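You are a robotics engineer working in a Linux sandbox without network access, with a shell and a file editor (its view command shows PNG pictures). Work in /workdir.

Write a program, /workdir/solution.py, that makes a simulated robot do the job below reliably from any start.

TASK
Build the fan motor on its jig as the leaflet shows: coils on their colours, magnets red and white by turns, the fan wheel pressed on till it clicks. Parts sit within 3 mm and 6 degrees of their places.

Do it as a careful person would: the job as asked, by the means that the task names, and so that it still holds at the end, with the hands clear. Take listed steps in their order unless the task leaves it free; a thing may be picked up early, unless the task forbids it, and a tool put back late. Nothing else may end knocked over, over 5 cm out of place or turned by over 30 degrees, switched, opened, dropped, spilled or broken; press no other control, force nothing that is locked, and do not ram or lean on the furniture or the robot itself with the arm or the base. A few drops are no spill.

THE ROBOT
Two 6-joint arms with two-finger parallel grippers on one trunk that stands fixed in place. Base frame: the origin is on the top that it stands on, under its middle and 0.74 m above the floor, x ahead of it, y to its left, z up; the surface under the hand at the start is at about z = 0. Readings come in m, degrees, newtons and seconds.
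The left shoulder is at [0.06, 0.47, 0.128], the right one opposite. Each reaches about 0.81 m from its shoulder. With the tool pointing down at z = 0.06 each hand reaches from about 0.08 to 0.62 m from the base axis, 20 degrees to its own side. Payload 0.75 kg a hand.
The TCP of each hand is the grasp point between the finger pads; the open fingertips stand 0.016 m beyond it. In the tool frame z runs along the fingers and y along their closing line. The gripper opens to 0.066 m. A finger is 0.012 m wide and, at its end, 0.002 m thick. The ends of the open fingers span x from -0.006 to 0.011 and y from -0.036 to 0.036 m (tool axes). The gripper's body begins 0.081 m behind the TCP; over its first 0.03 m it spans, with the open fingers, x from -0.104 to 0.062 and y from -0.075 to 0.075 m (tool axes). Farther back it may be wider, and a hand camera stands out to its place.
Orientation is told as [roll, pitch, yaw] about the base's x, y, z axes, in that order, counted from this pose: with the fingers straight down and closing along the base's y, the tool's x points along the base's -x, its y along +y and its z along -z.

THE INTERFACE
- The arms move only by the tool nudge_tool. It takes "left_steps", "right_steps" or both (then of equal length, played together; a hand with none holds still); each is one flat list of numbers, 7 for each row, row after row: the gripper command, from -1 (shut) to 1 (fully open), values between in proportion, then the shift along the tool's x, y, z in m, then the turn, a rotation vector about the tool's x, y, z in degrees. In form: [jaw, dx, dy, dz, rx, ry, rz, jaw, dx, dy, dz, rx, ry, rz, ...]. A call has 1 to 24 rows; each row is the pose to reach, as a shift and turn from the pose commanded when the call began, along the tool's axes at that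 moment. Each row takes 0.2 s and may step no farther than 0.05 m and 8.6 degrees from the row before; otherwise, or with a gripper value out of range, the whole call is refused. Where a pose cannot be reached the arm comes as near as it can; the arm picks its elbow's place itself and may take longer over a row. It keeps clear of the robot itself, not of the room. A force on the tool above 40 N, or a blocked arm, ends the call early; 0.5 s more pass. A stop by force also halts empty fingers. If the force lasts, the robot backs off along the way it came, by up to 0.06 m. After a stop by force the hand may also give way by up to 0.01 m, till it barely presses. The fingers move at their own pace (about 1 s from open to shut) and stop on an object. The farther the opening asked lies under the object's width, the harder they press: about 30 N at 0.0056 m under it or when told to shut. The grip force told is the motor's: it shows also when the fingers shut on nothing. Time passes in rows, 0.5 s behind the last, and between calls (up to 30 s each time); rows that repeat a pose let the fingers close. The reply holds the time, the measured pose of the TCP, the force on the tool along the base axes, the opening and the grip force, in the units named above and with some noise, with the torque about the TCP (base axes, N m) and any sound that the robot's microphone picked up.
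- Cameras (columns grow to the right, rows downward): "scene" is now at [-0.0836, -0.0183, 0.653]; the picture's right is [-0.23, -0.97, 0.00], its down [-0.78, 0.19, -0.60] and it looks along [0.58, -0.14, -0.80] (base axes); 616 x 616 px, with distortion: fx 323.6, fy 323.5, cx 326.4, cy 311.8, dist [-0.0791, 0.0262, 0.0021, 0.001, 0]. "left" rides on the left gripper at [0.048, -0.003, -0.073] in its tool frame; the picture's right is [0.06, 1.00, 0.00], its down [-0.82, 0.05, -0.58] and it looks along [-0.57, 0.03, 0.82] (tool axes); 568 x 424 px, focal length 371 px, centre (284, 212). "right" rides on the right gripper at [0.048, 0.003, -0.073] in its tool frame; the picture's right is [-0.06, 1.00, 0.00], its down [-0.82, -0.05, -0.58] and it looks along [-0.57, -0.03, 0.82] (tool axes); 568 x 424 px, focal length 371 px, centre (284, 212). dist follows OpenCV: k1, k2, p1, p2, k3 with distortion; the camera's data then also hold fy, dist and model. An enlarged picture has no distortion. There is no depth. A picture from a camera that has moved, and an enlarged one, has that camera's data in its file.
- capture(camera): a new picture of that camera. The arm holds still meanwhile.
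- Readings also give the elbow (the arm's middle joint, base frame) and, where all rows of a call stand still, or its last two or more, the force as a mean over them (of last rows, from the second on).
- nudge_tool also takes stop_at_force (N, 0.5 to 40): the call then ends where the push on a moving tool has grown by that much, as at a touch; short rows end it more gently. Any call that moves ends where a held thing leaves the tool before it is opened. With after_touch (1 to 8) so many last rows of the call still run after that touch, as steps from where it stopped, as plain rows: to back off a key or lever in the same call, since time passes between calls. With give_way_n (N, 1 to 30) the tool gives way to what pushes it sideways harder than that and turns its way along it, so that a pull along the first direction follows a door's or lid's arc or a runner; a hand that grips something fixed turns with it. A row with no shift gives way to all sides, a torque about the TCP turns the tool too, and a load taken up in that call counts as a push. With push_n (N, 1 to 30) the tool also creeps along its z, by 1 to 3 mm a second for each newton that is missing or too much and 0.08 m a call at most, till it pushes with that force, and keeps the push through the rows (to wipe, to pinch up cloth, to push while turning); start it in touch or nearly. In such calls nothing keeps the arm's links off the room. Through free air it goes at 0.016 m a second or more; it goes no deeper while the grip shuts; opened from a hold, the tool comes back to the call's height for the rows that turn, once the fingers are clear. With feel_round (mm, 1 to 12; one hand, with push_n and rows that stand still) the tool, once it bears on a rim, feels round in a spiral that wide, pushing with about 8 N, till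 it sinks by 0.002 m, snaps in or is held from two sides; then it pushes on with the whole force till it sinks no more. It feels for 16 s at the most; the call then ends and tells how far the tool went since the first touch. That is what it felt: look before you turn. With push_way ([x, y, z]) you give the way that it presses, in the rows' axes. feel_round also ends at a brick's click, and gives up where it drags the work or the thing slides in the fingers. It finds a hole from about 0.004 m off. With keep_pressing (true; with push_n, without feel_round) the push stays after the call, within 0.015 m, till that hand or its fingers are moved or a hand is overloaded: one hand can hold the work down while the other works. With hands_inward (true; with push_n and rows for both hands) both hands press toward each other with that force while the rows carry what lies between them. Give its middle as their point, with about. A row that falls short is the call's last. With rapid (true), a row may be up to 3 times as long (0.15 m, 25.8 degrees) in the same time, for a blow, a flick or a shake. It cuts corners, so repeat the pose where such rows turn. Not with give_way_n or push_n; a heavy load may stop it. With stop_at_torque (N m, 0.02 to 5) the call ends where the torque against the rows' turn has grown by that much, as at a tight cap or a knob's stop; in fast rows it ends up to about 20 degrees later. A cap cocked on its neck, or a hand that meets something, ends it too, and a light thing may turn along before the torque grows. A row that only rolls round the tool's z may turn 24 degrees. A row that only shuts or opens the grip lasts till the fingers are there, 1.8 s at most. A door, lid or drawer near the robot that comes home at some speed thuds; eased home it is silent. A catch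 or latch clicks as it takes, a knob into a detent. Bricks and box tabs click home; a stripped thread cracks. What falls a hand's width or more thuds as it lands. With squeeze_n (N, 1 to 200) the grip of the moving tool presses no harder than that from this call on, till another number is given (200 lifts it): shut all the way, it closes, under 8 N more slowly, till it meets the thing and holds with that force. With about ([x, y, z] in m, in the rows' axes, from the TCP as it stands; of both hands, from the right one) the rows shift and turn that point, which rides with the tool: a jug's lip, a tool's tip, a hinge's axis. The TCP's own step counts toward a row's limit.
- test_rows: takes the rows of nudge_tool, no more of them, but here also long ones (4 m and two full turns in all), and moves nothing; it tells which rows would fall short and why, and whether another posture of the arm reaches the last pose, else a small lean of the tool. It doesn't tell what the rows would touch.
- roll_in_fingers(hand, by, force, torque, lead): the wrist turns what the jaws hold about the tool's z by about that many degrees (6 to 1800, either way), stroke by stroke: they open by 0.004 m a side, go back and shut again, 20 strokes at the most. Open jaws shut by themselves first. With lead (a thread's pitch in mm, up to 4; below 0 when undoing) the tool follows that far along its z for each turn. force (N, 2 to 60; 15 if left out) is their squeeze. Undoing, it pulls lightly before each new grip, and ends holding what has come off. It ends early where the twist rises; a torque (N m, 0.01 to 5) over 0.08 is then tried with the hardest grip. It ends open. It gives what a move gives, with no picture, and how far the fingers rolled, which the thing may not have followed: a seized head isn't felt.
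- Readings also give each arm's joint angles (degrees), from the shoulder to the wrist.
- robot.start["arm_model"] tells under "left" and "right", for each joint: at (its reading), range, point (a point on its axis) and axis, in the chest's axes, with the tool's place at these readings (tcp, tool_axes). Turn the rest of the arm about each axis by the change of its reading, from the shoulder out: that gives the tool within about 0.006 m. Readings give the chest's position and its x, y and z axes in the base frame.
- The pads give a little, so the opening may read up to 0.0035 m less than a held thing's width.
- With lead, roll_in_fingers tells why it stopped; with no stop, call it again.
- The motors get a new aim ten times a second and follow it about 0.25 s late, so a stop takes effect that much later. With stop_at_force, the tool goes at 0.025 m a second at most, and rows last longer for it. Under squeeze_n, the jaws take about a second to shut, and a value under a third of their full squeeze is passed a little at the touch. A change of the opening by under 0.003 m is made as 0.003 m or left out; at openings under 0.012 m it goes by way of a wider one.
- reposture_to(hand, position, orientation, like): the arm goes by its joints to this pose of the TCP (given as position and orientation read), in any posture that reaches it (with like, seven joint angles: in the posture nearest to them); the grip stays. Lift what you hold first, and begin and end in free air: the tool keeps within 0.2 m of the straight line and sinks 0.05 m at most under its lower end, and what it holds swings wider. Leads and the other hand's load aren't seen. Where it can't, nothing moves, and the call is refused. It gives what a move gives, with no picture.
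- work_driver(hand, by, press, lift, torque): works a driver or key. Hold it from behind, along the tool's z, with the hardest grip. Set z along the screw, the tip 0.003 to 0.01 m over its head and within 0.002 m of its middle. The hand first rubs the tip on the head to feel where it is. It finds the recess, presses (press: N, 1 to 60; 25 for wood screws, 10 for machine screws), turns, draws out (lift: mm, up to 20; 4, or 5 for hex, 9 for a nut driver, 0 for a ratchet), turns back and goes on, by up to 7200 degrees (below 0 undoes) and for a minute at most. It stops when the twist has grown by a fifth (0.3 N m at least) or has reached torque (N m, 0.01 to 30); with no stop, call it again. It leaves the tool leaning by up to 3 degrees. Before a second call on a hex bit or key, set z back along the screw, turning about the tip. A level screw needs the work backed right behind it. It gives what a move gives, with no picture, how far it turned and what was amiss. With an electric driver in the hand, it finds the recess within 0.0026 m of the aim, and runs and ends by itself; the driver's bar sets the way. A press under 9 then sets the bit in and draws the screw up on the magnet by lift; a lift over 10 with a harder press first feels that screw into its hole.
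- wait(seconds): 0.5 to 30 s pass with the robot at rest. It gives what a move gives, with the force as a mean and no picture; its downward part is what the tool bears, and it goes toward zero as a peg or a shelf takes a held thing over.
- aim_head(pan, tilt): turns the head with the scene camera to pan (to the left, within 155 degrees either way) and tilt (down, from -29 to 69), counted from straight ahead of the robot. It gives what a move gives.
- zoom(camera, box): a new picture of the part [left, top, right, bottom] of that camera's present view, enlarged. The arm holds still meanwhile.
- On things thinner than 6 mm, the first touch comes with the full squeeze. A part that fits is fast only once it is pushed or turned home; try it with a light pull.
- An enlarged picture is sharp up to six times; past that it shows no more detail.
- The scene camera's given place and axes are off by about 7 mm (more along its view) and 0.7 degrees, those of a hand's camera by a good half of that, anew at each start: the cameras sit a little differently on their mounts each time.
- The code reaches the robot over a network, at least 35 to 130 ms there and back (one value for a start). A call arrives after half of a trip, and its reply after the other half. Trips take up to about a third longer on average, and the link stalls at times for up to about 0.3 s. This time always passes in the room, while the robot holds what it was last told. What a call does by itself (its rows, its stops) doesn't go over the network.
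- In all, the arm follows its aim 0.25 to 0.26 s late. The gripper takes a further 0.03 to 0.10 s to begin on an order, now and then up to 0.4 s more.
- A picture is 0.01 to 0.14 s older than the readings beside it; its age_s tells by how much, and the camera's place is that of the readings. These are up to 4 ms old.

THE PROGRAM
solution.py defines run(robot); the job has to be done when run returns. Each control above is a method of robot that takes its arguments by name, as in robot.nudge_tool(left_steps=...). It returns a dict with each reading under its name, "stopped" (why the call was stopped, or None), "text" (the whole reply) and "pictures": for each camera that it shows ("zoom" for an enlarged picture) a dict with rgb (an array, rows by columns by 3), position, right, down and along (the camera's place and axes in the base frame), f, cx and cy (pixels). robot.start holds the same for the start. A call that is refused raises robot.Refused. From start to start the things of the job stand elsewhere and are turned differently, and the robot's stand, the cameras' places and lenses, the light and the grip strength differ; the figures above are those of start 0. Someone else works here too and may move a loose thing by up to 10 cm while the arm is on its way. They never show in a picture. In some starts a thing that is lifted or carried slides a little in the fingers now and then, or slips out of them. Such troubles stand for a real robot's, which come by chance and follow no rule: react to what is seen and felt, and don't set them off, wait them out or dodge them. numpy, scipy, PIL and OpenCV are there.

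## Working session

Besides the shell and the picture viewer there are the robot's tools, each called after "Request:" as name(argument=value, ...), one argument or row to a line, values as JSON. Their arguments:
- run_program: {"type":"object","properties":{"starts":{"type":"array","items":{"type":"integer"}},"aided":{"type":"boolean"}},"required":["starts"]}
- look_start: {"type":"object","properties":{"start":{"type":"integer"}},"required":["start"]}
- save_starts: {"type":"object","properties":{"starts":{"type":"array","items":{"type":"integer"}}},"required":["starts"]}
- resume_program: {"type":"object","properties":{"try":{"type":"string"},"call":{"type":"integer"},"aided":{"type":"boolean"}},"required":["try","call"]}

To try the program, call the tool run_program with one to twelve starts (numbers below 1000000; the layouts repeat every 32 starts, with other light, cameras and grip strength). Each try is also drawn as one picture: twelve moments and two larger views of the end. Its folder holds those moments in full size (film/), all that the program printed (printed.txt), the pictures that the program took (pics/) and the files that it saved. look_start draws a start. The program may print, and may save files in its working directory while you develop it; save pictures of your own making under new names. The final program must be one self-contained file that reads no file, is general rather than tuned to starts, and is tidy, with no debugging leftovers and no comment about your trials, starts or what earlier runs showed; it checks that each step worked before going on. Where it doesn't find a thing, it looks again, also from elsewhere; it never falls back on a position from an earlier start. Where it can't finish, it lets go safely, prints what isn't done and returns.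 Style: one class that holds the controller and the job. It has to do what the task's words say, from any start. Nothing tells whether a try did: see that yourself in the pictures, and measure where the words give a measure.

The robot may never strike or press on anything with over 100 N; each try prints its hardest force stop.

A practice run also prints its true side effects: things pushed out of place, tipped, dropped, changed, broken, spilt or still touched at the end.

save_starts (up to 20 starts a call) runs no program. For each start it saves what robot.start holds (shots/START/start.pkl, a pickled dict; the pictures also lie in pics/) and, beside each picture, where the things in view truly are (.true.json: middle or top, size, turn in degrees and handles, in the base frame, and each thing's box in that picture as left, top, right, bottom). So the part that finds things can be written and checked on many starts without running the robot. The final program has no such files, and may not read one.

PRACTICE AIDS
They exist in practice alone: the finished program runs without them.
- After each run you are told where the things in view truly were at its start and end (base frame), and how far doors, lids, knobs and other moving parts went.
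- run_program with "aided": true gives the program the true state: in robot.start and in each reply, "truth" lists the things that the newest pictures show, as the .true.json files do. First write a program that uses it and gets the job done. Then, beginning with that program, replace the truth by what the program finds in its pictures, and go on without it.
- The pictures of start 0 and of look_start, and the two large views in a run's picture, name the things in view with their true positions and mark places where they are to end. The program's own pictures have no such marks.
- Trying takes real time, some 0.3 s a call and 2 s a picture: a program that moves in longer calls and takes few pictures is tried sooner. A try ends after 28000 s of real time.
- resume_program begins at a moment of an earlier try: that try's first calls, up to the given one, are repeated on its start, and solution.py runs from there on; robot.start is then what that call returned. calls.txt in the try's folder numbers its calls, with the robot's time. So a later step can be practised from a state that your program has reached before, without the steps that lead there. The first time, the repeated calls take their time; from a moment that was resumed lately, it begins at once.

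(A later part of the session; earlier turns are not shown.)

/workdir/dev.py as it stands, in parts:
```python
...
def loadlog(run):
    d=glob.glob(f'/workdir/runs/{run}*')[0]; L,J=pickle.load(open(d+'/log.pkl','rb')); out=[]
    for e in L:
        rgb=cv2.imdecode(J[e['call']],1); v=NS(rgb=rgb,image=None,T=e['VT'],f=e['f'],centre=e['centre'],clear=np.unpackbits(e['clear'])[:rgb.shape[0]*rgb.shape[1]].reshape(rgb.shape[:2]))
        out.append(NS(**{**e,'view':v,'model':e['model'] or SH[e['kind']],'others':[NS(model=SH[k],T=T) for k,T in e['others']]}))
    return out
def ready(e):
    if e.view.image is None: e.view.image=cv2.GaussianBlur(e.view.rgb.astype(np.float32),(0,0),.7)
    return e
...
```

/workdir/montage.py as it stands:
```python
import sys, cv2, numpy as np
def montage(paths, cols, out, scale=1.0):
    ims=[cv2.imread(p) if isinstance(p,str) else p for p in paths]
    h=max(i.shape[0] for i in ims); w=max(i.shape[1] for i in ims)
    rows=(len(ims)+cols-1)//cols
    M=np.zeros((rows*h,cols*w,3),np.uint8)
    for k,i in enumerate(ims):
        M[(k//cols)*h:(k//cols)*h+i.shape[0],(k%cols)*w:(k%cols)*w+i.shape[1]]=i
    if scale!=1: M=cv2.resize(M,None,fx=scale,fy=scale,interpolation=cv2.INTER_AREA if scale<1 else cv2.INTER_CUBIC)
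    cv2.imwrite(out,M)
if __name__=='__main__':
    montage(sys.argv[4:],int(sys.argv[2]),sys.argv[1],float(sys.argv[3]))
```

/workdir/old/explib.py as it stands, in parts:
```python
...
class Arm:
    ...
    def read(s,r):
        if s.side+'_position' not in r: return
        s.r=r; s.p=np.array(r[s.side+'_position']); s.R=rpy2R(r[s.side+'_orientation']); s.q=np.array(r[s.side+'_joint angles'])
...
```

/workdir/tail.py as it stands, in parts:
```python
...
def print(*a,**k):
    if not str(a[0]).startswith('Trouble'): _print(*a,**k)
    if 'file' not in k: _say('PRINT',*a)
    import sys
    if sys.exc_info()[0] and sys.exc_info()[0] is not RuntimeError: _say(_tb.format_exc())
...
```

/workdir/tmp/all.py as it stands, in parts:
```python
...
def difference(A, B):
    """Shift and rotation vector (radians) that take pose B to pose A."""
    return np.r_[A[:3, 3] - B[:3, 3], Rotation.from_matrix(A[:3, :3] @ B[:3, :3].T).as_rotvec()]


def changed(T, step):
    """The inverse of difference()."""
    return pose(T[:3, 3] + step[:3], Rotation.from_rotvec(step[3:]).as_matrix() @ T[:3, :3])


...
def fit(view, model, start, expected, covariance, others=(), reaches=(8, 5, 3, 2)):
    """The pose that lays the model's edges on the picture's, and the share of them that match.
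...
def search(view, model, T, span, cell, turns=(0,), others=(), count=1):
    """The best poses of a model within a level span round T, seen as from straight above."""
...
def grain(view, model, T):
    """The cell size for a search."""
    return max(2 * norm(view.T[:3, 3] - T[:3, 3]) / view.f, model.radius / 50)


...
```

```bash
cd /workdir; cat show.py crop.py dev.py; ls runs/030_start169 runs/030_start169/pics | head -40
```

```text
exec(open('/workdir/dev.py').read())
show(loadlog(sys.argv[1]),[int(x) for x in sys.argv[2:]])
exec(open('/workdir/dev.py').read())
# crop.py RUN:call[:kindword] ... : close-ups of logged fits (expected pose = blue dots)
ims=[]; cache={}
for a in sys.argv[1:]:
    run,c,*k=a.split(':'); L=cache.setdefault(run,None) or loadlog(run); cache[run]=L
    e=ready([e for e in L if e.call==int(c) and (k[0] in e.kind if k else e.model.small)][-1]); S=3
    im=draw(e.view,e.model,e.T,e.others,scale=S)
    for p in project(e.view,apply(e.expected,exposed(e.view,e.model,e.expected)[:,PLACE])): cv2.circle(im,tuple(int((x+.5)*S) for x in p),1,(255,128,0),-1)
    cv2.drawContours(im,[x*S for x in cv2.findContours(e.view.clear,cv2.RETR_LIST,cv2.CHAIN_APPROX_SIMPLE)[0]],-1,(0,200,255),1)
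    c0=(project(e.view,apply(e.expected,(0,0,.008)))*S).astype(int)+900; r=int(S*e.view.f*(e.model.radius+.011)/norm(e.view.T[:3,3]-e.T[:3,3]))
    im=cv2.resize(cv2.copyMakeBorder(im,900,900,900,900,0)[c0[1]-r:c0[1]+r,c0[0]-r:c0[0]+r],(330,330),interpolation=cv2.INTER_AREA); cv2.putText(im,a[-14:],(3,322),0,.5,(255,255,255),1); ims.append(im)
montage(ims,4,'/workdir/tmp/m.png',1)
import glob,json,pickle,sys,time,os
open('/workdir/tmp/all.py','w').write(''.join(open(_f).read() for _f in sorted(glob.glob('/workdir/src/[a-y]_*.py')))); exec(compile(open('/workdir/tmp/all.py').read(),'/workdir/tmp/all.py','exec'))
from montage import montage
np.set_printoptions(suppress=True,linewidth=200,precision=2,floatmode='fixed',sign=' ')
def loadpic(path):
    d=json.load(open(path[:-4]+'.json')); d['rgb']=cv2.imread(path)[...,::-1].copy(); return d
def mkview(p):
    v=view_of(p); v.rgb=np.asarray(p['rgb']); return v
def darkblind(v):
    m=(v.image.max(2)<30)&(v.image.max(2)-v.image.min(2)<8)
    m=cv2.morphologyEx(m.astype(np.uint8),cv2.MORPH_OPEN,np.ones((25,25),np.uint8)); v.clear[cv2.dilate(m,np.ones((13,13),np.uint8))>0]=0; return v
def draw(v,model,T,others=(),scale=1,img=None):
    im=np.ascontiguousarray(cv2.resize(v.rgb[...,::-1],None,fx=scale,fy=scale,interpolation=cv2.INTER_CUBIC)) if img is None else img
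    E=exposed(v,model,T,others)
    if len(E): E=E[in_picture(v,apply(T,E[:,PLACE]))]
    if len(E)==0: return im
    f,n,w=find_edges(v,E,T,2); uv=project(v,apply(T,E[:,PLACE])); r=((f-uv)*n).sum(1)
    for p,ri,wi in zip(uv,r,w): cv2.circle(im,tuple(int(x) for x in np.round(((p+.5)*scale-.5)*4)),3,(0,255,0) if abs(ri)<1 and wi>.3 else (255,0,255),-1,cv2.LINE_AA,2)
    return im
def ortho(v,T,z,half,cell):
    s=np.arange(-half,half,cell)+cell/2; P=np.dstack(np.broadcast_arrays(-s[:,None],-s[None,:],z))
    return np.ascontiguousarray(cv2.remap(v.rgb,project(v,apply(T,P)).astype(np.float32),None,cv2.INTER_CUBIC)[...,::-1])
def refine(model,obs,fixed=(),rounds=3,reach=3,sig=2.0):
    """obs: list of NS(view,T,expected,cov,others). Per edge group: inward and z offset (mm)."""
    from scipy.optimize import least_squares
    from scipy.sparse import lil_matrix
    E0=np.c_[model.edges,np.zeros(len(model.edges))]
    key=np.round(np.c_[E0[:,2]*1e3,E0[:,CUE],E0[:,WEIGHT],E0[:,SIDE],np.abs(E0[:,TANGENT][:,0])==1,np.abs(E0[:,TANGENT][:,1])==1],2)
    keys,g=np.unique(key,axis=0,return_inverse=True); E0[:,14]=g.ravel(); G=len(keys); x=np.zeros((G,2))
    def moved(E,x):
        E=E.copy(); k=E[:,14].astype(int); E[:,PLACE]+=1e-3*(-x[k,:1]*E[:,INWARD]+x[k,1:]*UP); return E
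    for rd in range(rounds):
        m=NS(**{**vars(model),'edges':moved(E0,x)}); H=np.zeros((2*G,2*G)); b=np.zeros(2*G); st=np.zeros((G,3))
        for o in obs:
            r=fit(o.view,m,o.T,o.expected,o.cov,o.others,(reach+2,reach)); o.T=r.T; o.score=r.score
            E=exposed(o.view,m,o.T,o.others); E=E[in_picture(o.view,apply(o.T,E[:,PLACE]))]
            f,n,w=find_edges(o.view,E,o.T,reach); P=apply(o.T,E[:,PLACE]); miss=((f-project(o.view,P))*n).sum(1); q=apply(inv(o.view.T),P)
            S=(np.c_[n,-(n*q[:,:2]).sum(1)/q[:,2]]*o.view.f/q[:,2:])@o.view.T[:3,:3].T; Jp=np.c_[S,np.cross(P-o.T[:3,3],S)]
            k=E[:,14].astype(int); Jx=np.zeros((len(E),2*G)); i=np.arange(len(E))
            Jx[i,2*k]=-(S*(E[:,INWARD]@o.T[:3,:3].T)).sum(1)*1e-3; Jx[i,2*k+1]=S@o.T[:3,2]*1e-3
            ww=w/(1+(miss/(1.0 if rd<rounds-1 else .5))**2); A=Jp.T@(Jp*ww[:,None])+inv(o.cov); B=Jx.T@(Jp*ww[:,None])
            H+=Jx.T@(Jx*ww[:,None])-B@np.linalg.solve(A,B.T); b+=Jx.T@(ww*miss)-B@np.linalg.solve(A,Jp.T@(ww*miss)-inv(o.cov)@difference(o.T,o.expected))
            np.add.at(st,k,np.c_[np.ones(len(E)),w*(abs(miss)<1),w])
        pr=np.ones((G,2))/sig**2
        for k,j in fixed: pr[k,j]=1e9
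        H+=np.diag(pr.ravel()); x+=np.linalg.solve(H,b-(pr*x).ravel()).reshape(G,2)
    sd=np.sqrt(np.diag(inv(H))).reshape(G,2)
    for k in range(G): print(k,keys[k],'out,dz',x[k],'sd',sd[k],'n %d match %.2f strength %.2f'%(st[k,0],st[k,1]/max(1,st[k,0]),st[k,2]/max(1,st[k,0])))
    return NS(**{**vars(model),'edges':moved(E0,x)})
SH={m.kind+' lying'*m.lying:m for m in SHAPES}
def loadlog(run):
    d=glob.glob(f'/workdir/runs/{run}*')[0]; L,J=pickle.load(open(d+'/log.pkl','rb')); out=[]
    for e in L:
        rgb=cv2.imdecode(J[e['call']],1); v=NS(rgb=rgb,image=None,T=e['VT'],f=e['f'],centre=e['centre'],clear=np.unpackbits(e['clear'])[:rgb.shape[0]*rgb.shape[1]].reshape(rgb.shape[:2]))
        out.append(NS(**{**e,'view':v,'model':e['model'] or SH[e['kind']],'others':[NS(model=SH[k],T=T) for k,T in e['others']]}))
    return out
def ready(e):
    if e.view.image is None: e.view.image=cv2.GaussianBlur(e.view.rgb.astype(np.float32),(0,0),.7)
    return e
def show(L,calls,cols=3,scale=.75,out='/workdir/tmp/m.png'):
    ims=[]
    for c in calls:
        im=None
        for e in L:
            if e.call==c: im=draw(ready(e).view,e.model,e.T,e.others,img=im); v=e.view
        if im is None: continue
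        cv2.drawContours(im,cv2.findContours(v.clear,cv2.RETR_LIST,cv2.CHAIN_APPROX_SIMPLE)[0],-1,(255,200,0),1)
        cv2.putText(im,str(c),(5,415),0,.7,(255,255,255),2); ims.append(im)
    if os.path.exists(out): os.remove(out)
    montage(ims,cols,out,scale)
runs/030_start169:
calls.txt
film
film.png
hunts.pkl
log.pkl
log.txt
pics
printed.txt
solution.py
states.pkl

runs/030_start169/pics:
000_left.json
000_left.png
000_right.json
000_right.png
000_scene.json
000_scene.png
004_scene.json
004_scene.png
005_zoom.json
005_zoom.png
006_zoom.json
006_zoom.png
007_zoom.json
007_zoom.png
008_zoom.json
008_zoom.png
010_zoom.json
010_zoom.png
011_zoom.json
011_zoom.png
012_zoom.json
012_zoom.png
014_zoom.json
014_zoom.png
018_left.json
018_left.png
020_left.json
```

```bash
cd /workdir && python3 show.py 030_start169 19 23 31 35 41 43 54 58 59
```

```text
(no output)
```

View /workdir/tmp/m.png

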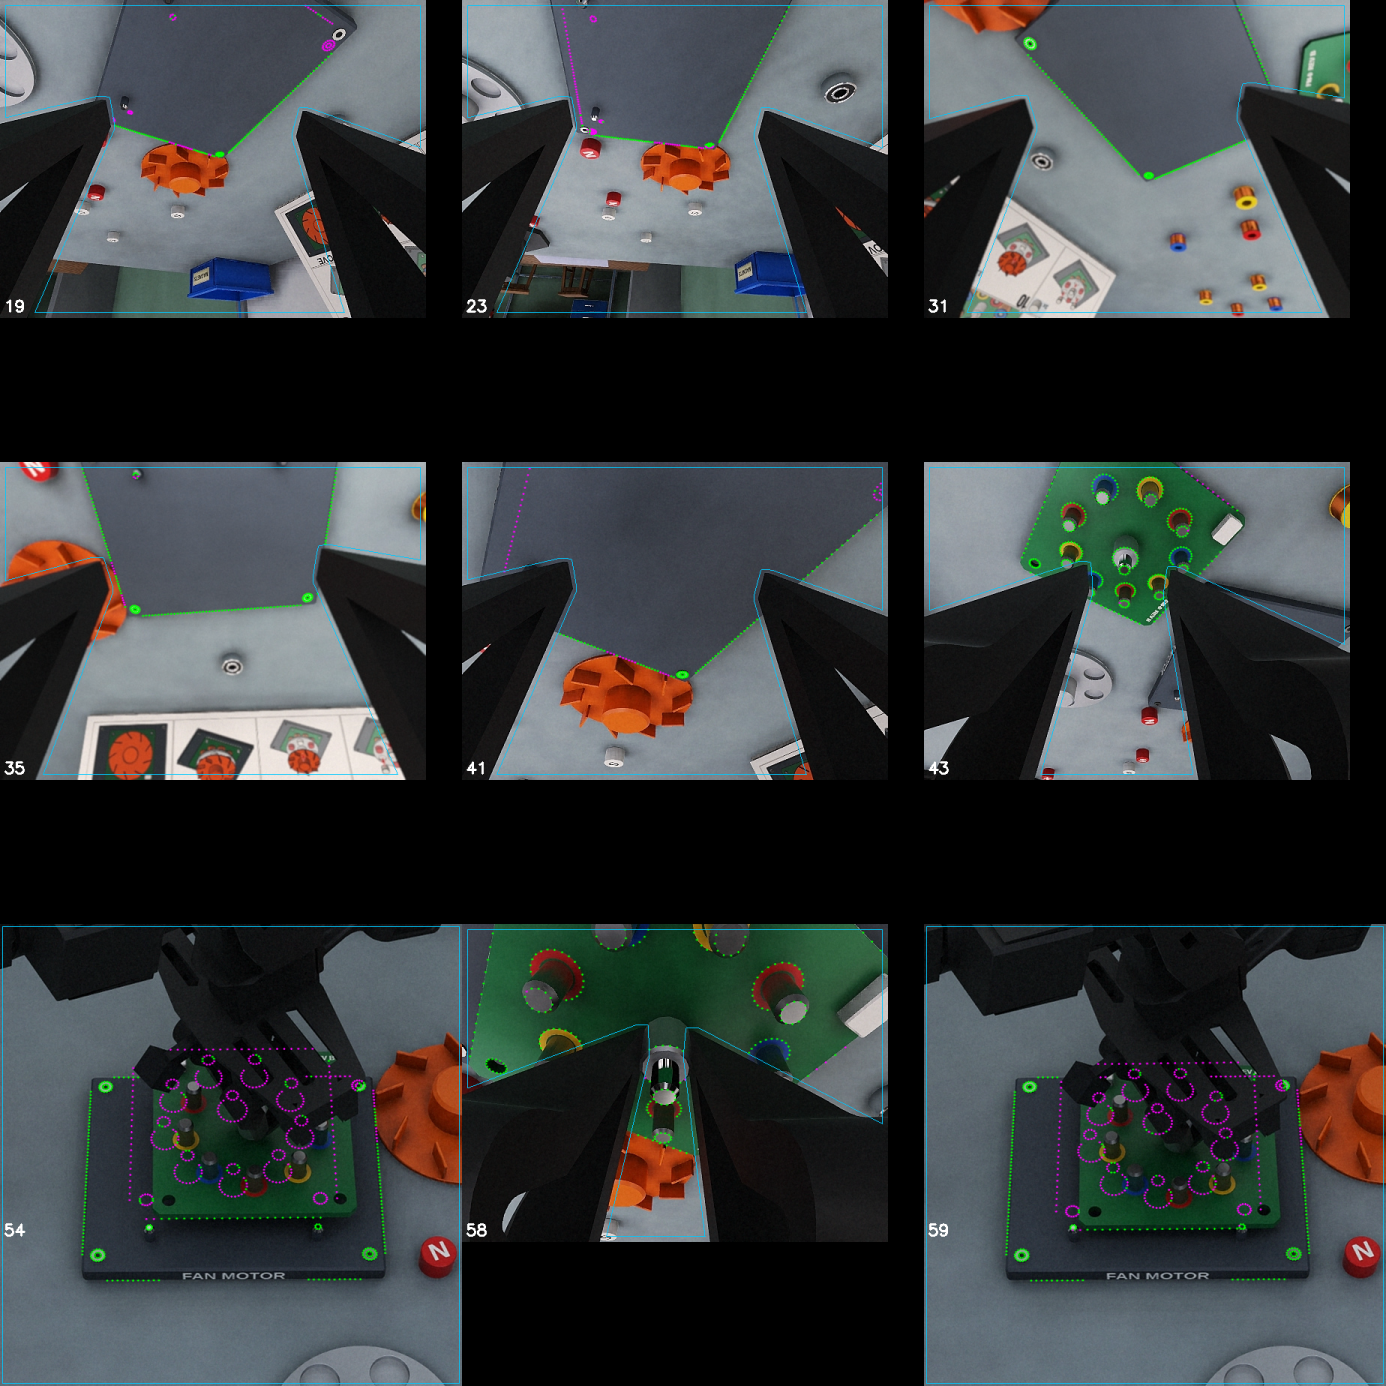

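```bash
cd /workdir && cat tail.py | head -120; cat tmp/scores.py tmp/reg.py
```

```text
# ================= development only
import pickle as _pk, time as _time, traceback as _tb
_LOG=[]; _B=FanMotorBuilder; _t0=_time.time(); _N=[0]
def _f(x,k=1e3,n=1): return '['+' '.join('%.*f'%(n,v*k) for v in np.ravel(x))+']'
_TXT=open('log.txt','w',buffering=1)
def _say(*a): _print('#%d'%_N[0],*a,file=_TXT)
class _Robot:
    def __init__(s,r): s._r=r; s.start=r.start; s.Refused=r.Refused
    def __getattr__(s,name):
        def call(**k):
            r=getattr(s._r,name)(**k); _N[0]+=1
            extra=[l for l in r['text'].split('\n') if not l.startswith(('clock','left_','right_','chest','head','stops so far')) and 'joints allow' not in l] if name not in('capture','zoom') and r['text']!='every row is in reach' else []
            if extra or r.get('stopped'): _say('  TEXT',name,r.get('stopped'),extra)
            if 'truth' in r: s.truth=r['truth']
            s.last=r if 'left_force' in r else getattr(s,'last',None)
            return r
        return call
_view_of=view_of
def view_of(p):
    v=_view_of(p); v.rgb=np.asarray(p['rgb']); v.call=_N[0]; return v
_lock=lock; _JPG={}
def lock(view,model,expected,covariance,span,others=(),turns=(0,)):
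    r=_lock(view,model,expected,covariance,span,others,turns)
    name=lambda m:getattr(m,'kind','fingers')+' lying'*m.lying
    if view.call not in _JPG: _JPG[view.call]=cv2.imencode('.jpg',view.rgb,[cv2.IMWRITE_JPEG_QUALITY,97,cv2.IMWRITE_JPEG_SAMPLING_FACTOR,cv2.IMWRITE_JPEG_SAMPLING_FACTOR_444])[1]
    _LOG.append(dict(call=view.call,kind=name(model),VT=view.T.copy(),f=view.f,centre=view.centre,clear=np.packbits(view.clear),expected=expected,cov=covariance,span=span,turns=turns,T=r.T,score=r.score,
                     others=[(name(o.model),o.T) for o in others],who=_WHO[0],model=model if name(model)=='fingers' else None))
    d=difference(r.T,expected); _say('   lock',_WHO[0],name(model),'s%.2f n%d'%(r.score,r.count),_f(d[:3]),_f(d[3:],57.3))
    return r
_WHO=['']
def _wrap(name,after=None,before=None):
    f=getattr(_B,name)
    def g(s,*a,**k):
        if before: before(s,*a,**k)
        old=_WHO[0]; _WHO[0]=name if name!='locate' else old; n=_N[0]
        try: r=f(s,*a,**k)
        finally: _WHO[0]=old
        if after: after(s,r,_N[0]-n,*a,**k)
        return r
    setattr(_B,name,g)
for _n in('locate_loose','locate_built','locate_held','locate_held_from_head','calibrate_camera'): _wrap(_n)
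_wrap('survey',lambda s,r,n,*a,**k:_say('survey missing',s.missing(),[(t.kind+' LYING'*t.model.lying,_f(t.T[:2,3],n=0),int(yaw_of(t.T))) for t in s.built[:1]+s.loose]))
_wrap('settle',lambda s,r,n,arm,goal,*a,**k:_say('   settle',n,_f(s.miss(arm,goal))))
_wrap('lower',lambda s,r,n,arm,seat,floor:_say('   lower',n,'floor %.0f'%(floor*1e3),_f(s.miss(arm,seat)),'F',s.robot.last[arm.side+'_force']))
_T=[0]
_wrap('open_to',lambda s,r,n,arm,o:_say('   gap %.1f -> %.1f'%(o*1e3,arm.gap*1e3),_f(difference(inv(_T[0])@s.tool(arm),np.eye(4))[:3])),lambda s,arm,o:_T.__setitem__(0,s.tool(arm)))
_wrap('pick',before=lambda s,p:_say('PICK',p.part.kind,p.arm.side,_f(p.part.T[:3,3],n=0),'cost %.1f lean %d pick %d place %d lift %.0f t=%d'%(p.cost,p.lean,p.pick,getattr(p,'place',0),getattr(p,'lift',0)*1e3,_time.time()-_t0)))
def _truth(s,part):
    t=[t for t in getattr(s.robot,'truth',[]) if part.kind.split()[-1] in t['name'] and norm(np.subtract(t['centre'][:2],part.T[:2,3]))<.02+.02*(not part.model.small)]
    return [(x['centre'],x.get('foot_top_z'),x.get('yaw'),x.get('tilt')) for x in t]
_wrap('confirm',lambda s,r,n,arm,view,parts:[_say('NOT SEATED' if any(p is x for x in r) else 'SEATED',p.kind,_f(p.T[:3,3]),int(yaw_of(p.T)),_truth(s,p)) for p in parts if len(parts)==1 or any(p is x for x in r)])
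_wrap('hunt',lambda s,r,n,p:_say('HUNTED',p.kind,_f(p.T[:3,3],n=0),'->',[(_f(x.T[:3,3]),'lying'*x.model.lying,int(yaw_of(x.T)),int(tilt_of(x.T)),round(float(x.merit),2),_truth(s,x)) for x in s.loose[-1:] if _FOUND[0] is x],'built' if any(p is x for x in s.built) else '','t=%d'%(_time.time()-_t0)))
_wrap('stand_up',lambda s,r,n,p:_say('STOOD UP',n,p.kind,_f(p.T[:3,3]),_truth(s,p)),lambda s,p:_say('STAND UP',p.kind,_f(p.T[:3,3]),int(yaw_of(p.T))))
_wrap('comb',lambda s,r,n,k:_say('COMBED',k,n,s.missing()))
_track=track_down; _HUNTS=[]; _FOUND=[None]
def track_down(views,kind,place,others):
    _HUNTS.append(([dict(rgb=v.rgb,T=v.T,f=v.f,centre=v.centre,clear=v.clear,call=v.call) for v in views],kind,place,[(o.kind,o.T) for o in others]))
    _pk.dump(_HUNTS,open('hunts.pkl','wb')); _FOUND[0]=_track(views,kind,place,others); return _FOUND[0]
_STATES=[]; _RESUME=None
def _save(s,*a):
    for t in s.loose+s.built: t.model=[x is t.model for x in SHAPES].index(True); t.step=t.step and [x is t.step for x in STEPS].index(True)+1
    _STATES.append((_N[0],len(s.built),_pk.dumps({k:v for k,v in vars(s).items() if k not in('robot','prepare','overview')}|{'overview':NS(**{k:v for k,v in vars(s.overview).items() if k in('T','f','centre')},clear=np.zeros((616,616),bool)[:,:].shape)})))
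    for t in s.loose+s.built: t.model=SHAPES[t.model]; t.step=t.step and STEPS[t.step-1]
_wrap('do_step',before=_save)
_wrap('press_home',lambda s,r,n:_say('PRESSED',s.clicked,n,_truth(s,s.built[-1])),_save)
_wrap('turn_true',lambda s,r,n,arm,t,*a:_say('TURNED',n,'%.1f'%yaw_of(t.T),_truth(s,t)))
_wrap('set_down',before=lambda s,arm,T:_say('SETDOWN',arm.held.kind,_f(T[:2,3],n=0)))
_wrap('free_hands',before=lambda s:_say('FREE_HANDS',[(a.side,a.held and a.held.kind,round(a.gap*1e3,1)) for a in s.arms]))
_print=print
def print(*a,**k):
    if not str(a[0]).startswith('Trouble'): _print(*a,**k)
    if 'file' not in k: _say('PRINT',*a)
    import sys
    if sys.exc_info()[0] and sys.exc_info()[0] is not RuntimeError: _say(_tb.format_exc())
def run(robot):
    if _RESUME:
        b=_B.__new__(_B); b.robot=_Robot(robot); vars(b).update(_pk.loads(_RESUME[2])); _N[0]=_RESUME[0]
        for t in b.loose+b.built: t.model=SHAPES[t.model]; t.step=t.step and STEPS[t.step-1]
        b.overview.clear=np.zeros(b.overview.clear)
    else: b=_B(_Robot(robot))
    try: b.build()
    except SystemExit: pass
    except Exception: print(_tb.format_exc()[-400:]); _say(_tb.format_exc())
    finally:
        _pk.dump((_LOG,_JPG),open('log.pkl','wb')); _pk.dump(_STATES,open('states.pkl','wb'))
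        for a in b.arms: _say(a.side,'cal',_f(a.calibration[:8],1),_f(a.calibration[8:14]),'bias',_f(a.bias,1,2))
        _TXT.flush(); T=open('log.txt').read(); print('t=%d'%(_time.time()-_t0),'built',len(b.built),'clicked',b.clicked,'notseated',T.count('NOT SEATED'),'setdown',T.count('SETDOWN'))
import glob,re,sys,collections,numpy as np
S=collections.defaultdict(list)
for f in sorted(glob.glob('runs/%s_*/log.txt'%sys.argv[1])):
    seen=set()
    for l in open(f):
        m=re.match(r'#(\d+) +lock (\w*) (.*) s([\d.]+) n(\d+)',l)
        if m and ((m[1],m[3]) not in seen or m[2]=='confirm'): seen.add((m[1],m[3])); S[m[3],m[2]].append((float(m[4]),int(m[5])))
for k in sorted(S):
    a=np.array(S[k]); print('%-14s %-16s n=%3d'%(*k,len(a)),'lowest',np.sort(a[:,0])[:4],'p10 %.2f med %.2f'%tuple(np.percentile(a[:,0],[10,50])),'count min',int(np.sort(a[:,1])[0]),int(np.percentile(a[:,1],10)))
exec(open('/workdir/dev.py').read())
import collections
R=collections.defaultdict(list)
for run in sys.argv[1:]:
    for e in loadlog(run)[::2]:
        if e.kind=='fingers':
            m=e.model; E=m.edges; m.edges=np.c_[E[:,:13],np.tile(ALL_ROUND,(len(E),1))]; m.lying=False
        r=lock(ready(e).view,e.model,e.expected,e.cov,e.span,e.others,e.turns); R[e.kind].append((r.score-e.score,norm(difference(r.T,e.T)[:3])*1e3))
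for k,v in R.items(): v=np.array(v); print(k,len(v),'dscore',np.percentile(v[:,0],[0,50,100]),'dpos',np.percentile(v[:,1],[50,90,100]))
```

```bash
cd /workdir && grep -h "locate_built jig" runs/030_*/log.txt runs/028_*/log.txt runs/027_*/log.txt runs/026_*/log.txt | awk '{print $5}' | sort | uniq -c | awk '{printf "%s:%s ", $2,$1}'; echo; for d in runs/030_* runs/028_* runs/027_* runs/026_*; do echo -n "$d: "; grep "locate_built jig" $d/log.txt | head -7 | awk '{printf "%s ", $5}'; echo; done
```

```text
s0.34:1 s0.39:1 s0.48:1 s0.51:1 s0.52:1 s0.53:1 s0.56:1 s0.59:1 s0.61:1 s0.62:2 s0.66:3 s0.67:1 s0.68:1 s0.75:2 s0.76:3 s0.77:1 s0.78:4 s0.79:4 s0.80:2 s0.81:7 s0.82:2 s0.83:5 s0.84:9 s0.85:5 s0.86:12 s0.87:15 s0.88:24 s0.89:22 s0.90:24 s0.91:30 s0.92:23 s0.93:23 s0.94:24 s0.95:23 s0.96:27 s0.97:30 s0.98:29 s0.99:20 
runs/030_start160: s0.95 s0.92 s0.91 s0.93 s0.97 s0.95 s0.97 
runs/030_start161: s0.87 s0.81 s0.88 s0.98 s0.99 s0.96 s0.96 
runs/030_start162: s0.91 s0.90 s0.86 s0.96 s0.98 s0.96 s0.93 
runs/030_start163: s0.94 s0.90 s0.90 s0.99 s0.98 s0.97 s0.96 
runs/030_start164: s0.89 s0.84 s0.91 s0.83 s0.84 s0.84 s0.79 
runs/030_start165: s0.95 s0.97 s0.94 s0.82 s0.90 s0.89 s0.88 
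runs/030_start166: s0.94 s0.93 s0.90 s0.91 s0.87 s0.90 s0.95 
runs/030_start167: s0.95 s0.96 s0.95 s0.98 s0.92 s0.92 s0.93 
runs/030_start168: s0.79 s0.68 s0.80 s0.98 s0.91 s0.89 s0.83 
runs/030_start169: s0.62 s0.59 s0.52 s0.98 s0.97 s0.89 s0.67 
runs/030_start170: s0.86 s0.89 s0.83 s0.92 s0.91 s0.89 s0.89 
runs/030_start171: s0.89 s0.88 s0.94 s0.85 s0.85 s0.92 s0.95 
runs/028_start100: s0.94 s0.84 s0.88 s0.87 s0.91 s0.92 s0.86 
runs/028_start101: s0.75 s0.80 s0.81 s0.86 s0.76 s0.88 s0.89 
runs/028_start102: s0.91 s0.90 s0.90 s0.99 s0.98 s0.96 s0.97 
runs/028_start105: s0.92 s0.97 s0.92 s0.99 s0.95 s0.93 s0.91 
runs/028_start96: s0.97 s0.90 s0.88 s0.99 s0.98 s0.96 s0.97 
runs/028_start97: s0.88 s0.94 s0.90 s0.82 s0.88 s0.88 s0.86 
runs/028_start98: s0.84 s0.86 s0.84 s0.76 s0.61 s0.94 s0.95 
runs/028_start99: s0.93 s0.84 s0.85 s0.99 s0.98 s0.96 s0.94 
runs/027_start64: s0.97 s0.90 s0.88 s0.98 s0.97 s0.98 s0.92 
runs/027_start65: s0.97 s0.92 s0.92 s0.97 s0.97 s0.96 s0.98 
runs/027_start66: s0.81 s0.92 s0.88 s0.99 s0.99 s0.96 s0.93 
runs/027_start67: s0.98 s0.90 s0.91 s0.99 s0.98 s0.96 s0.98 
runs/027_start68: s0.91 s0.88 s0.88 s0.90 s0.92 s0.95 s0.88 
runs/027_start69: s0.94 s0.93 s0.91 s0.93 s0.91 s0.95 s0.89 
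runs/027_start70: s0.97 s0.90 s0.91 s0.98 s0.98 s0.96 s0.97 
runs/027_start71: s0.96 s0.96 s0.94 s0.98 s0.87 s0.91 s0.97 
runs/027_start72: s0.98 s0.91 s0.91 s0.81 s0.97 s0.97 s0.89 
runs/027_start73: s0.48 s0.87 s0.78 s0.92 s0.92 s0.97 s0.84 
runs/027_start74: s0.95 s0.97 s0.91 s0.90 s0.93 s0.89 s0.97 
runs/027_start75: s0.91 s0.98 s0.91 s0.99 s0.94 s0.94 s0.99 
runs/026_start33: s0.93 s0.95 s0.93 s0.87 s0.84 s0.87 s0.91 
runs/026_start35: s0.95 s0.87 s0.93 s0.86 s0.90 s0.89 s0.97 
runs/026_start36: s0.95 s0.85 s0.88 s0.90 s0.92 s0.94 s0.87 
runs/026_start37: s0.96 s0.92 s0.89 s0.93 s0.87 s0.88 s0.91 
runs/026_start38: s0.81 s0.83 s0.91 s0.92 s0.89 s0.87 s0.96 
runs/026_start39: s0.89 s0.87 s0.86 s0.91 s0.90 s0.94 s0.90 
```

```bash
cd /workdir && cat > tmp/j1.py <<'E'
exec(open('/workdir/dev.py').read())
def lock_all(view, model, expected, covariance, span, others=(), turns=(0,),N=60):
    cell = grain(view, model, expected)
    draws = np.random.default_rng(0).multivariate_normal(np.zeros(6), covariance, N)
    draws[0], draws[:, :2] = 0, 0
    out=[]
    for draw in draws:
        for hit in search(view, model, changed(expected, draw), span, cell, turns, others, 1):
            r = fit(view, model, hit.T, expected, covariance, others,(14, 10, 7, 5, 3, 2)); out.append(r)
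    return out
for run,calls in (('030_start169',(19,21,23)),('030_start168',None),('028_start98',None)):
    L=[e for e in loadlog(run) if e.kind=='jig' and e.who=='locate_built'][:7]
    for e in L:
        if e.score>.8: continue
        t=time.time(); o=lock_all(ready(e).view,e.model,e.expected,e.cov,e.span,e.others,e.turns)
        s=np.array([r.score for r in o]); b=o[s.argmax()]; d=difference(b.T,e.expected)
        print(run,e.call,'was %.2f'%e.score,'span %.3f'%e.span,'sd',np.sqrt(np.diag(e.cov))*[1e3,1e3,1e3,57,57,57],'best %.2f'%s.max(),d[:3]*1e3,d[3:]*57.3,'share',(s>s.max()-.05).mean(),'first',np.argmax(s>s.max()-.05),'%.1fs'%(time.time()-t))
E
python3 tmp/j1.py
```

```text
030_start169 19 was 0.62 span 0.057 sd [ 21.22  20.57  14.65   2.93   2.98   2.76] best 0.90 [-3.22  1.38  4.74] [-2.74  1.44  3.80] share 0.2 first 12 2.6s
030_start169 21 was 0.59 span 0.007 sd [ 1.29  1.34  1.75  0.40  0.45  0.39] best 0.59 [ 2.28  3.37  0.68] [ 0.38 -0.22  0.59] share 0.9833333333333333 first 0 2.4s
030_start169 23 was 0.52 span 0.007 sd [ 1.27  1.26  1.14  0.35  0.33  0.27] best 0.53 [-2.64 -0.24  0.43] [-0.04 -0.11 -0.15] share 1.0 first 0 2.4s
030_start169 41 was 0.67 span 0.007 sd [ 1.06  1.07  1.49  0.25  0.24  0.21] best 0.66 [ 2.03 -2.27  6.54] [-0.50 -0.44  0.03] share 0.9166666666666666 first 0 2.3s
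030_start168 19 was 0.79 span 0.061 sd [ 22.82  20.67  16.36   2.97   3.07   2.66] best 0.96 [ 8.39  2.60 -5.61] [ 1.66 -2.43 -0.77] share 0.23333333333333334 first 2 1.9s
030_start168 21 was 0.68 span 0.007 sd [ 1.09  1.04  1.33  0.36  0.43  0.37] best 0.69 [ 2.40 -2.64  2.11] [-0.17 -0.04  0.11] share 0.9833333333333333 first 0 1.7s
030_start168 23 was 0.80 span 0.007 sd [ 1.26  1.16  1.04  0.33  0.30  0.26] best 0.78 [-0.24 -1.26 -3.79] [ 0.64 -0.37  0.69] share 1.0 first 0 1.7s
028_start98 31 was 0.76 span 0.058 sd [ 21.46  20.71  14.68   2.93   2.99   2.75] best 0.96 [-4.91 -1.73  4.25] [ 2.49  1.35 -2.05] share 0.26666666666666666 first 4 1.8s
028_start98 33 was 0.61 span 0.009 sd [ 1.95  1.16  1.18  0.65  0.36  0.36] best 0.61 [-3.20  0.03  3.59] [-0.68 -0.31 -0.29] share 1.0 first 0 1.7s
```

```bash
cd /workdir && python3 tmp/scores.py 030; for d in runs/030_*; do echo -n "$d: "; grep "from_head" $d/log.txt | grep -v "jig" | head -9| awk '{for(i=1;i<=NF;i++) if($i ~ /^s[01]\./) printf "%s%s/%s ", substr($4,1,1),$i,$(i+1)}'; echo; done
```

```text
bearing        confirm          n= 23 lowest [0.82 0.9  0.9  0.9 ] p10 0.90 med 1.01 count min 92 101
bearing        locate_held      n= 40 lowest [0.63 0.64 0.64 0.66] p10 0.70 med 0.75 count min 71 78
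bearing        locate_loose     n= 22 lowest [0.77 0.77 0.79 0.79] p10 0.79 med 0.94 count min 86 88
blue coil      confirm          n= 69 lowest [0.89 0.89 0.9  0.9 ] p10 0.91 med 0.95 count min 56 64
blue coil      locate_held      n= 99 lowest [0.63 0.63 0.63 0.68] p10 0.78 med 0.89 count min 37 62
blue coil      locate_loose     n= 70 lowest [0.04 0.09 0.83 0.92] p10 0.94 med 0.98 count min 3 72
fan wheel      confirm          n= 11 lowest [0.78 0.79 0.84 0.86] p10 0.79 med 0.86 count min 93 100
fan wheel      locate_built     n= 11 lowest [0.79 0.82 0.85 0.85] p10 0.82 med 0.88 count min 95 97
fan wheel      locate_held      n= 34 lowest [0.75 0.75 0.76 0.78] p10 0.78 med 0.81 count min 59 60
fan wheel      locate_held_from_head n= 22 lowest [0.51 0.52 0.53 0.54] p10 0.53 med 0.63 count min 69 71
fan wheel      locate_loose     n= 36 lowest [0.76 0.77 0.77 0.81] p10 0.81 med 0.91 count min 75 78
fingers        calibrate_camera n= 48 lowest [0.96 0.96 0.96 0.97] p10 0.98 med 1.00 count min 99 102
jig            locate_built     n=124 lowest [0.34 0.39 0.51 0.52] p10 0.77 med 0.91 count min 31 106
jig            locate_held_from_head n=103 lowest [0.42 0.46 0.48 0.5 ] p10 0.69 med 0.87 count min 111 161
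red coil       confirm          n= 69 lowest [0.83 0.84 0.84 0.85] p10 0.87 med 0.95 count min 62 66
red coil       locate_held      n=100 lowest [0.71 0.72 0.73 0.73] p10 0.75 med 0.84 count min 54 60
red coil       locate_loose     n= 68 lowest [0.   0.84 0.84 0.85] p10 0.87 med 0.95 count min 0 69
red magnet     confirm          n= 69 lowest [0.94 0.94 0.94 0.94] p10 0.95 med 0.98 count min 46 47
red magnet     locate_held      n=105 lowest [0.82 0.85 0.85 0.86] p10 0.89 med 0.92 count min 48 61
red magnet     locate_loose     n= 74 lowest [0.05 0.78 0.79 0.93] p10 0.94 med 0.97 count min 3 65
rotor disc     confirm          n= 11 lowest [0.86 0.87 0.89 0.9 ] p10 0.87 med 0.93 count min 190 198
rotor disc     locate_built     n=228 lowest [0.67 0.7  0.73 0.75] p10 0.79 med 0.88 count min 58 68
rotor disc     locate_held      n= 43 lowest [0.08 0.67 0.68 0.7 ] p10 0.71 med 0.80 count min 11 101
rotor disc     locate_held_from_head n= 31 lowest [0.34 0.36 0.5  0.51] p10 0.51 med 0.55 count min 78 120
rotor disc     locate_loose     n= 36 lowest [0.74 0.77 0.78 0.79] p10 0.81 med 0.92 count min 138 146
stator board   confirm          n= 14 lowest [0.13 0.2  0.21 0.92] p10 0.20 med 0.96 count min 36 52
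stator board   locate_built     n=362 lowest [0.78 0.78 0.81 0.83] p10 0.87 med 0.92 count min 46 72
stator board   locate_held      n= 64 lowest [0.14 0.16 0.18 0.18] p10 0.19 med 0.93 count min 22 29
stator board   locate_held_from_head n= 50 lowest [0.1  0.11 0.13 0.13] p10 0.13 med 0.59 count min 34 46
stator board   locate_loose     n= 44 lowest [0.22 0.88 0.89 0.89] p10 0.90 med 0.95 count min 46 178
white magnet   confirm          n= 69 lowest [0.85 0.85 0.9  0.91] p10 0.94 med 0.99 count min 42 46
white magnet   locate_held      n=107 lowest [0.66 0.67 0.67 0.67] p10 0.73 med 0.79 count min 37 51
white magnet   locate_loose     n= 75 lowest [0.78 0.82 0.85 0.9 ] p10 0.93 med 0.97 count min 48 61
yellow coil    confirm          n= 69 lowest [0.84 0.86 0.87 0.88] p10 0.89 med 0.96 count min 56 64
yellow coil    locate_held      n= 99 lowest [0.64 0.75 0.76 0.76] p10 0.79 med 0.90 count min 46 64
yellow coil    locate_loose     n= 68 lowest [0.04 0.9  0.9  0.91] p10 0.91 med 0.98 count min 3 73
runs/030_start160: ss0.78/n282 ss0.78/n279 rs0.53/n124 rs0.54/n125 fs0.65/n88 fs0.67/n90 
runs/030_start161: ss0.58/n200 ss0.56/n189 rs0.59/n138 rs0.57/n135 fs0.65/n88 fs0.65/n87 
runs/030_start162: ss0.69/n250 ss0.68/n245 rs0.55/n130 rs0.54/n129 fs0.51/n69 fs0.52/n69 
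runs/030_start163: ss0.68/n231 ss0.68/n229 rs0.53/n124 rs0.53/n125 fs0.54/n72 fs0.55/n73 
runs/030_start164: ss0.60/n214 ss0.59/n213 rs0.51/n120 rs0.55/n127 fs0.62/n84 fs0.62/n84 
runs/030_start165: ss0.66/n238 ss0.66/n238 rs0.50/n118 rs0.52/n122 fs0.63/n85 fs0.63/n84 
runs/030_start166: ss0.67/n226 ss0.67/n225 rs0.51/n120 rs0.51/n121 fs0.65/n86 fs0.64/n86 
runs/030_start167: ss0.77/n277 ss0.77/n275 rs0.55/n129 rs0.52/n122 fs0.55/n74 fs0.59/n80 
runs/030_start168: ss0.66/n237 ss0.66/n238 rs0.58/n134 rs0.58/n135 rs0.58/n136 rs0.57/n134 rs0.57/n134 rs0.58/n136 rs0.57/n133 
runs/030_start169: ss0.13/n47 ss0.13/n48 ss0.15/n51 ss0.16/n54 ss0.16/n54 ss0.15/n50 ss0.14/n46 ss0.13/n44 ss0.11/n37 
runs/030_start170: ss0.69/n234 ss0.70/n236 rs0.59/n138 rs0.58/n138 fs0.65/n88 fs0.66/n89 
runs/030_start171: ss0.79/n285 ss0.79/n283 rs0.36/n84 rs0.34/n78 fs0.53/n71 fs0.56/n75 
```

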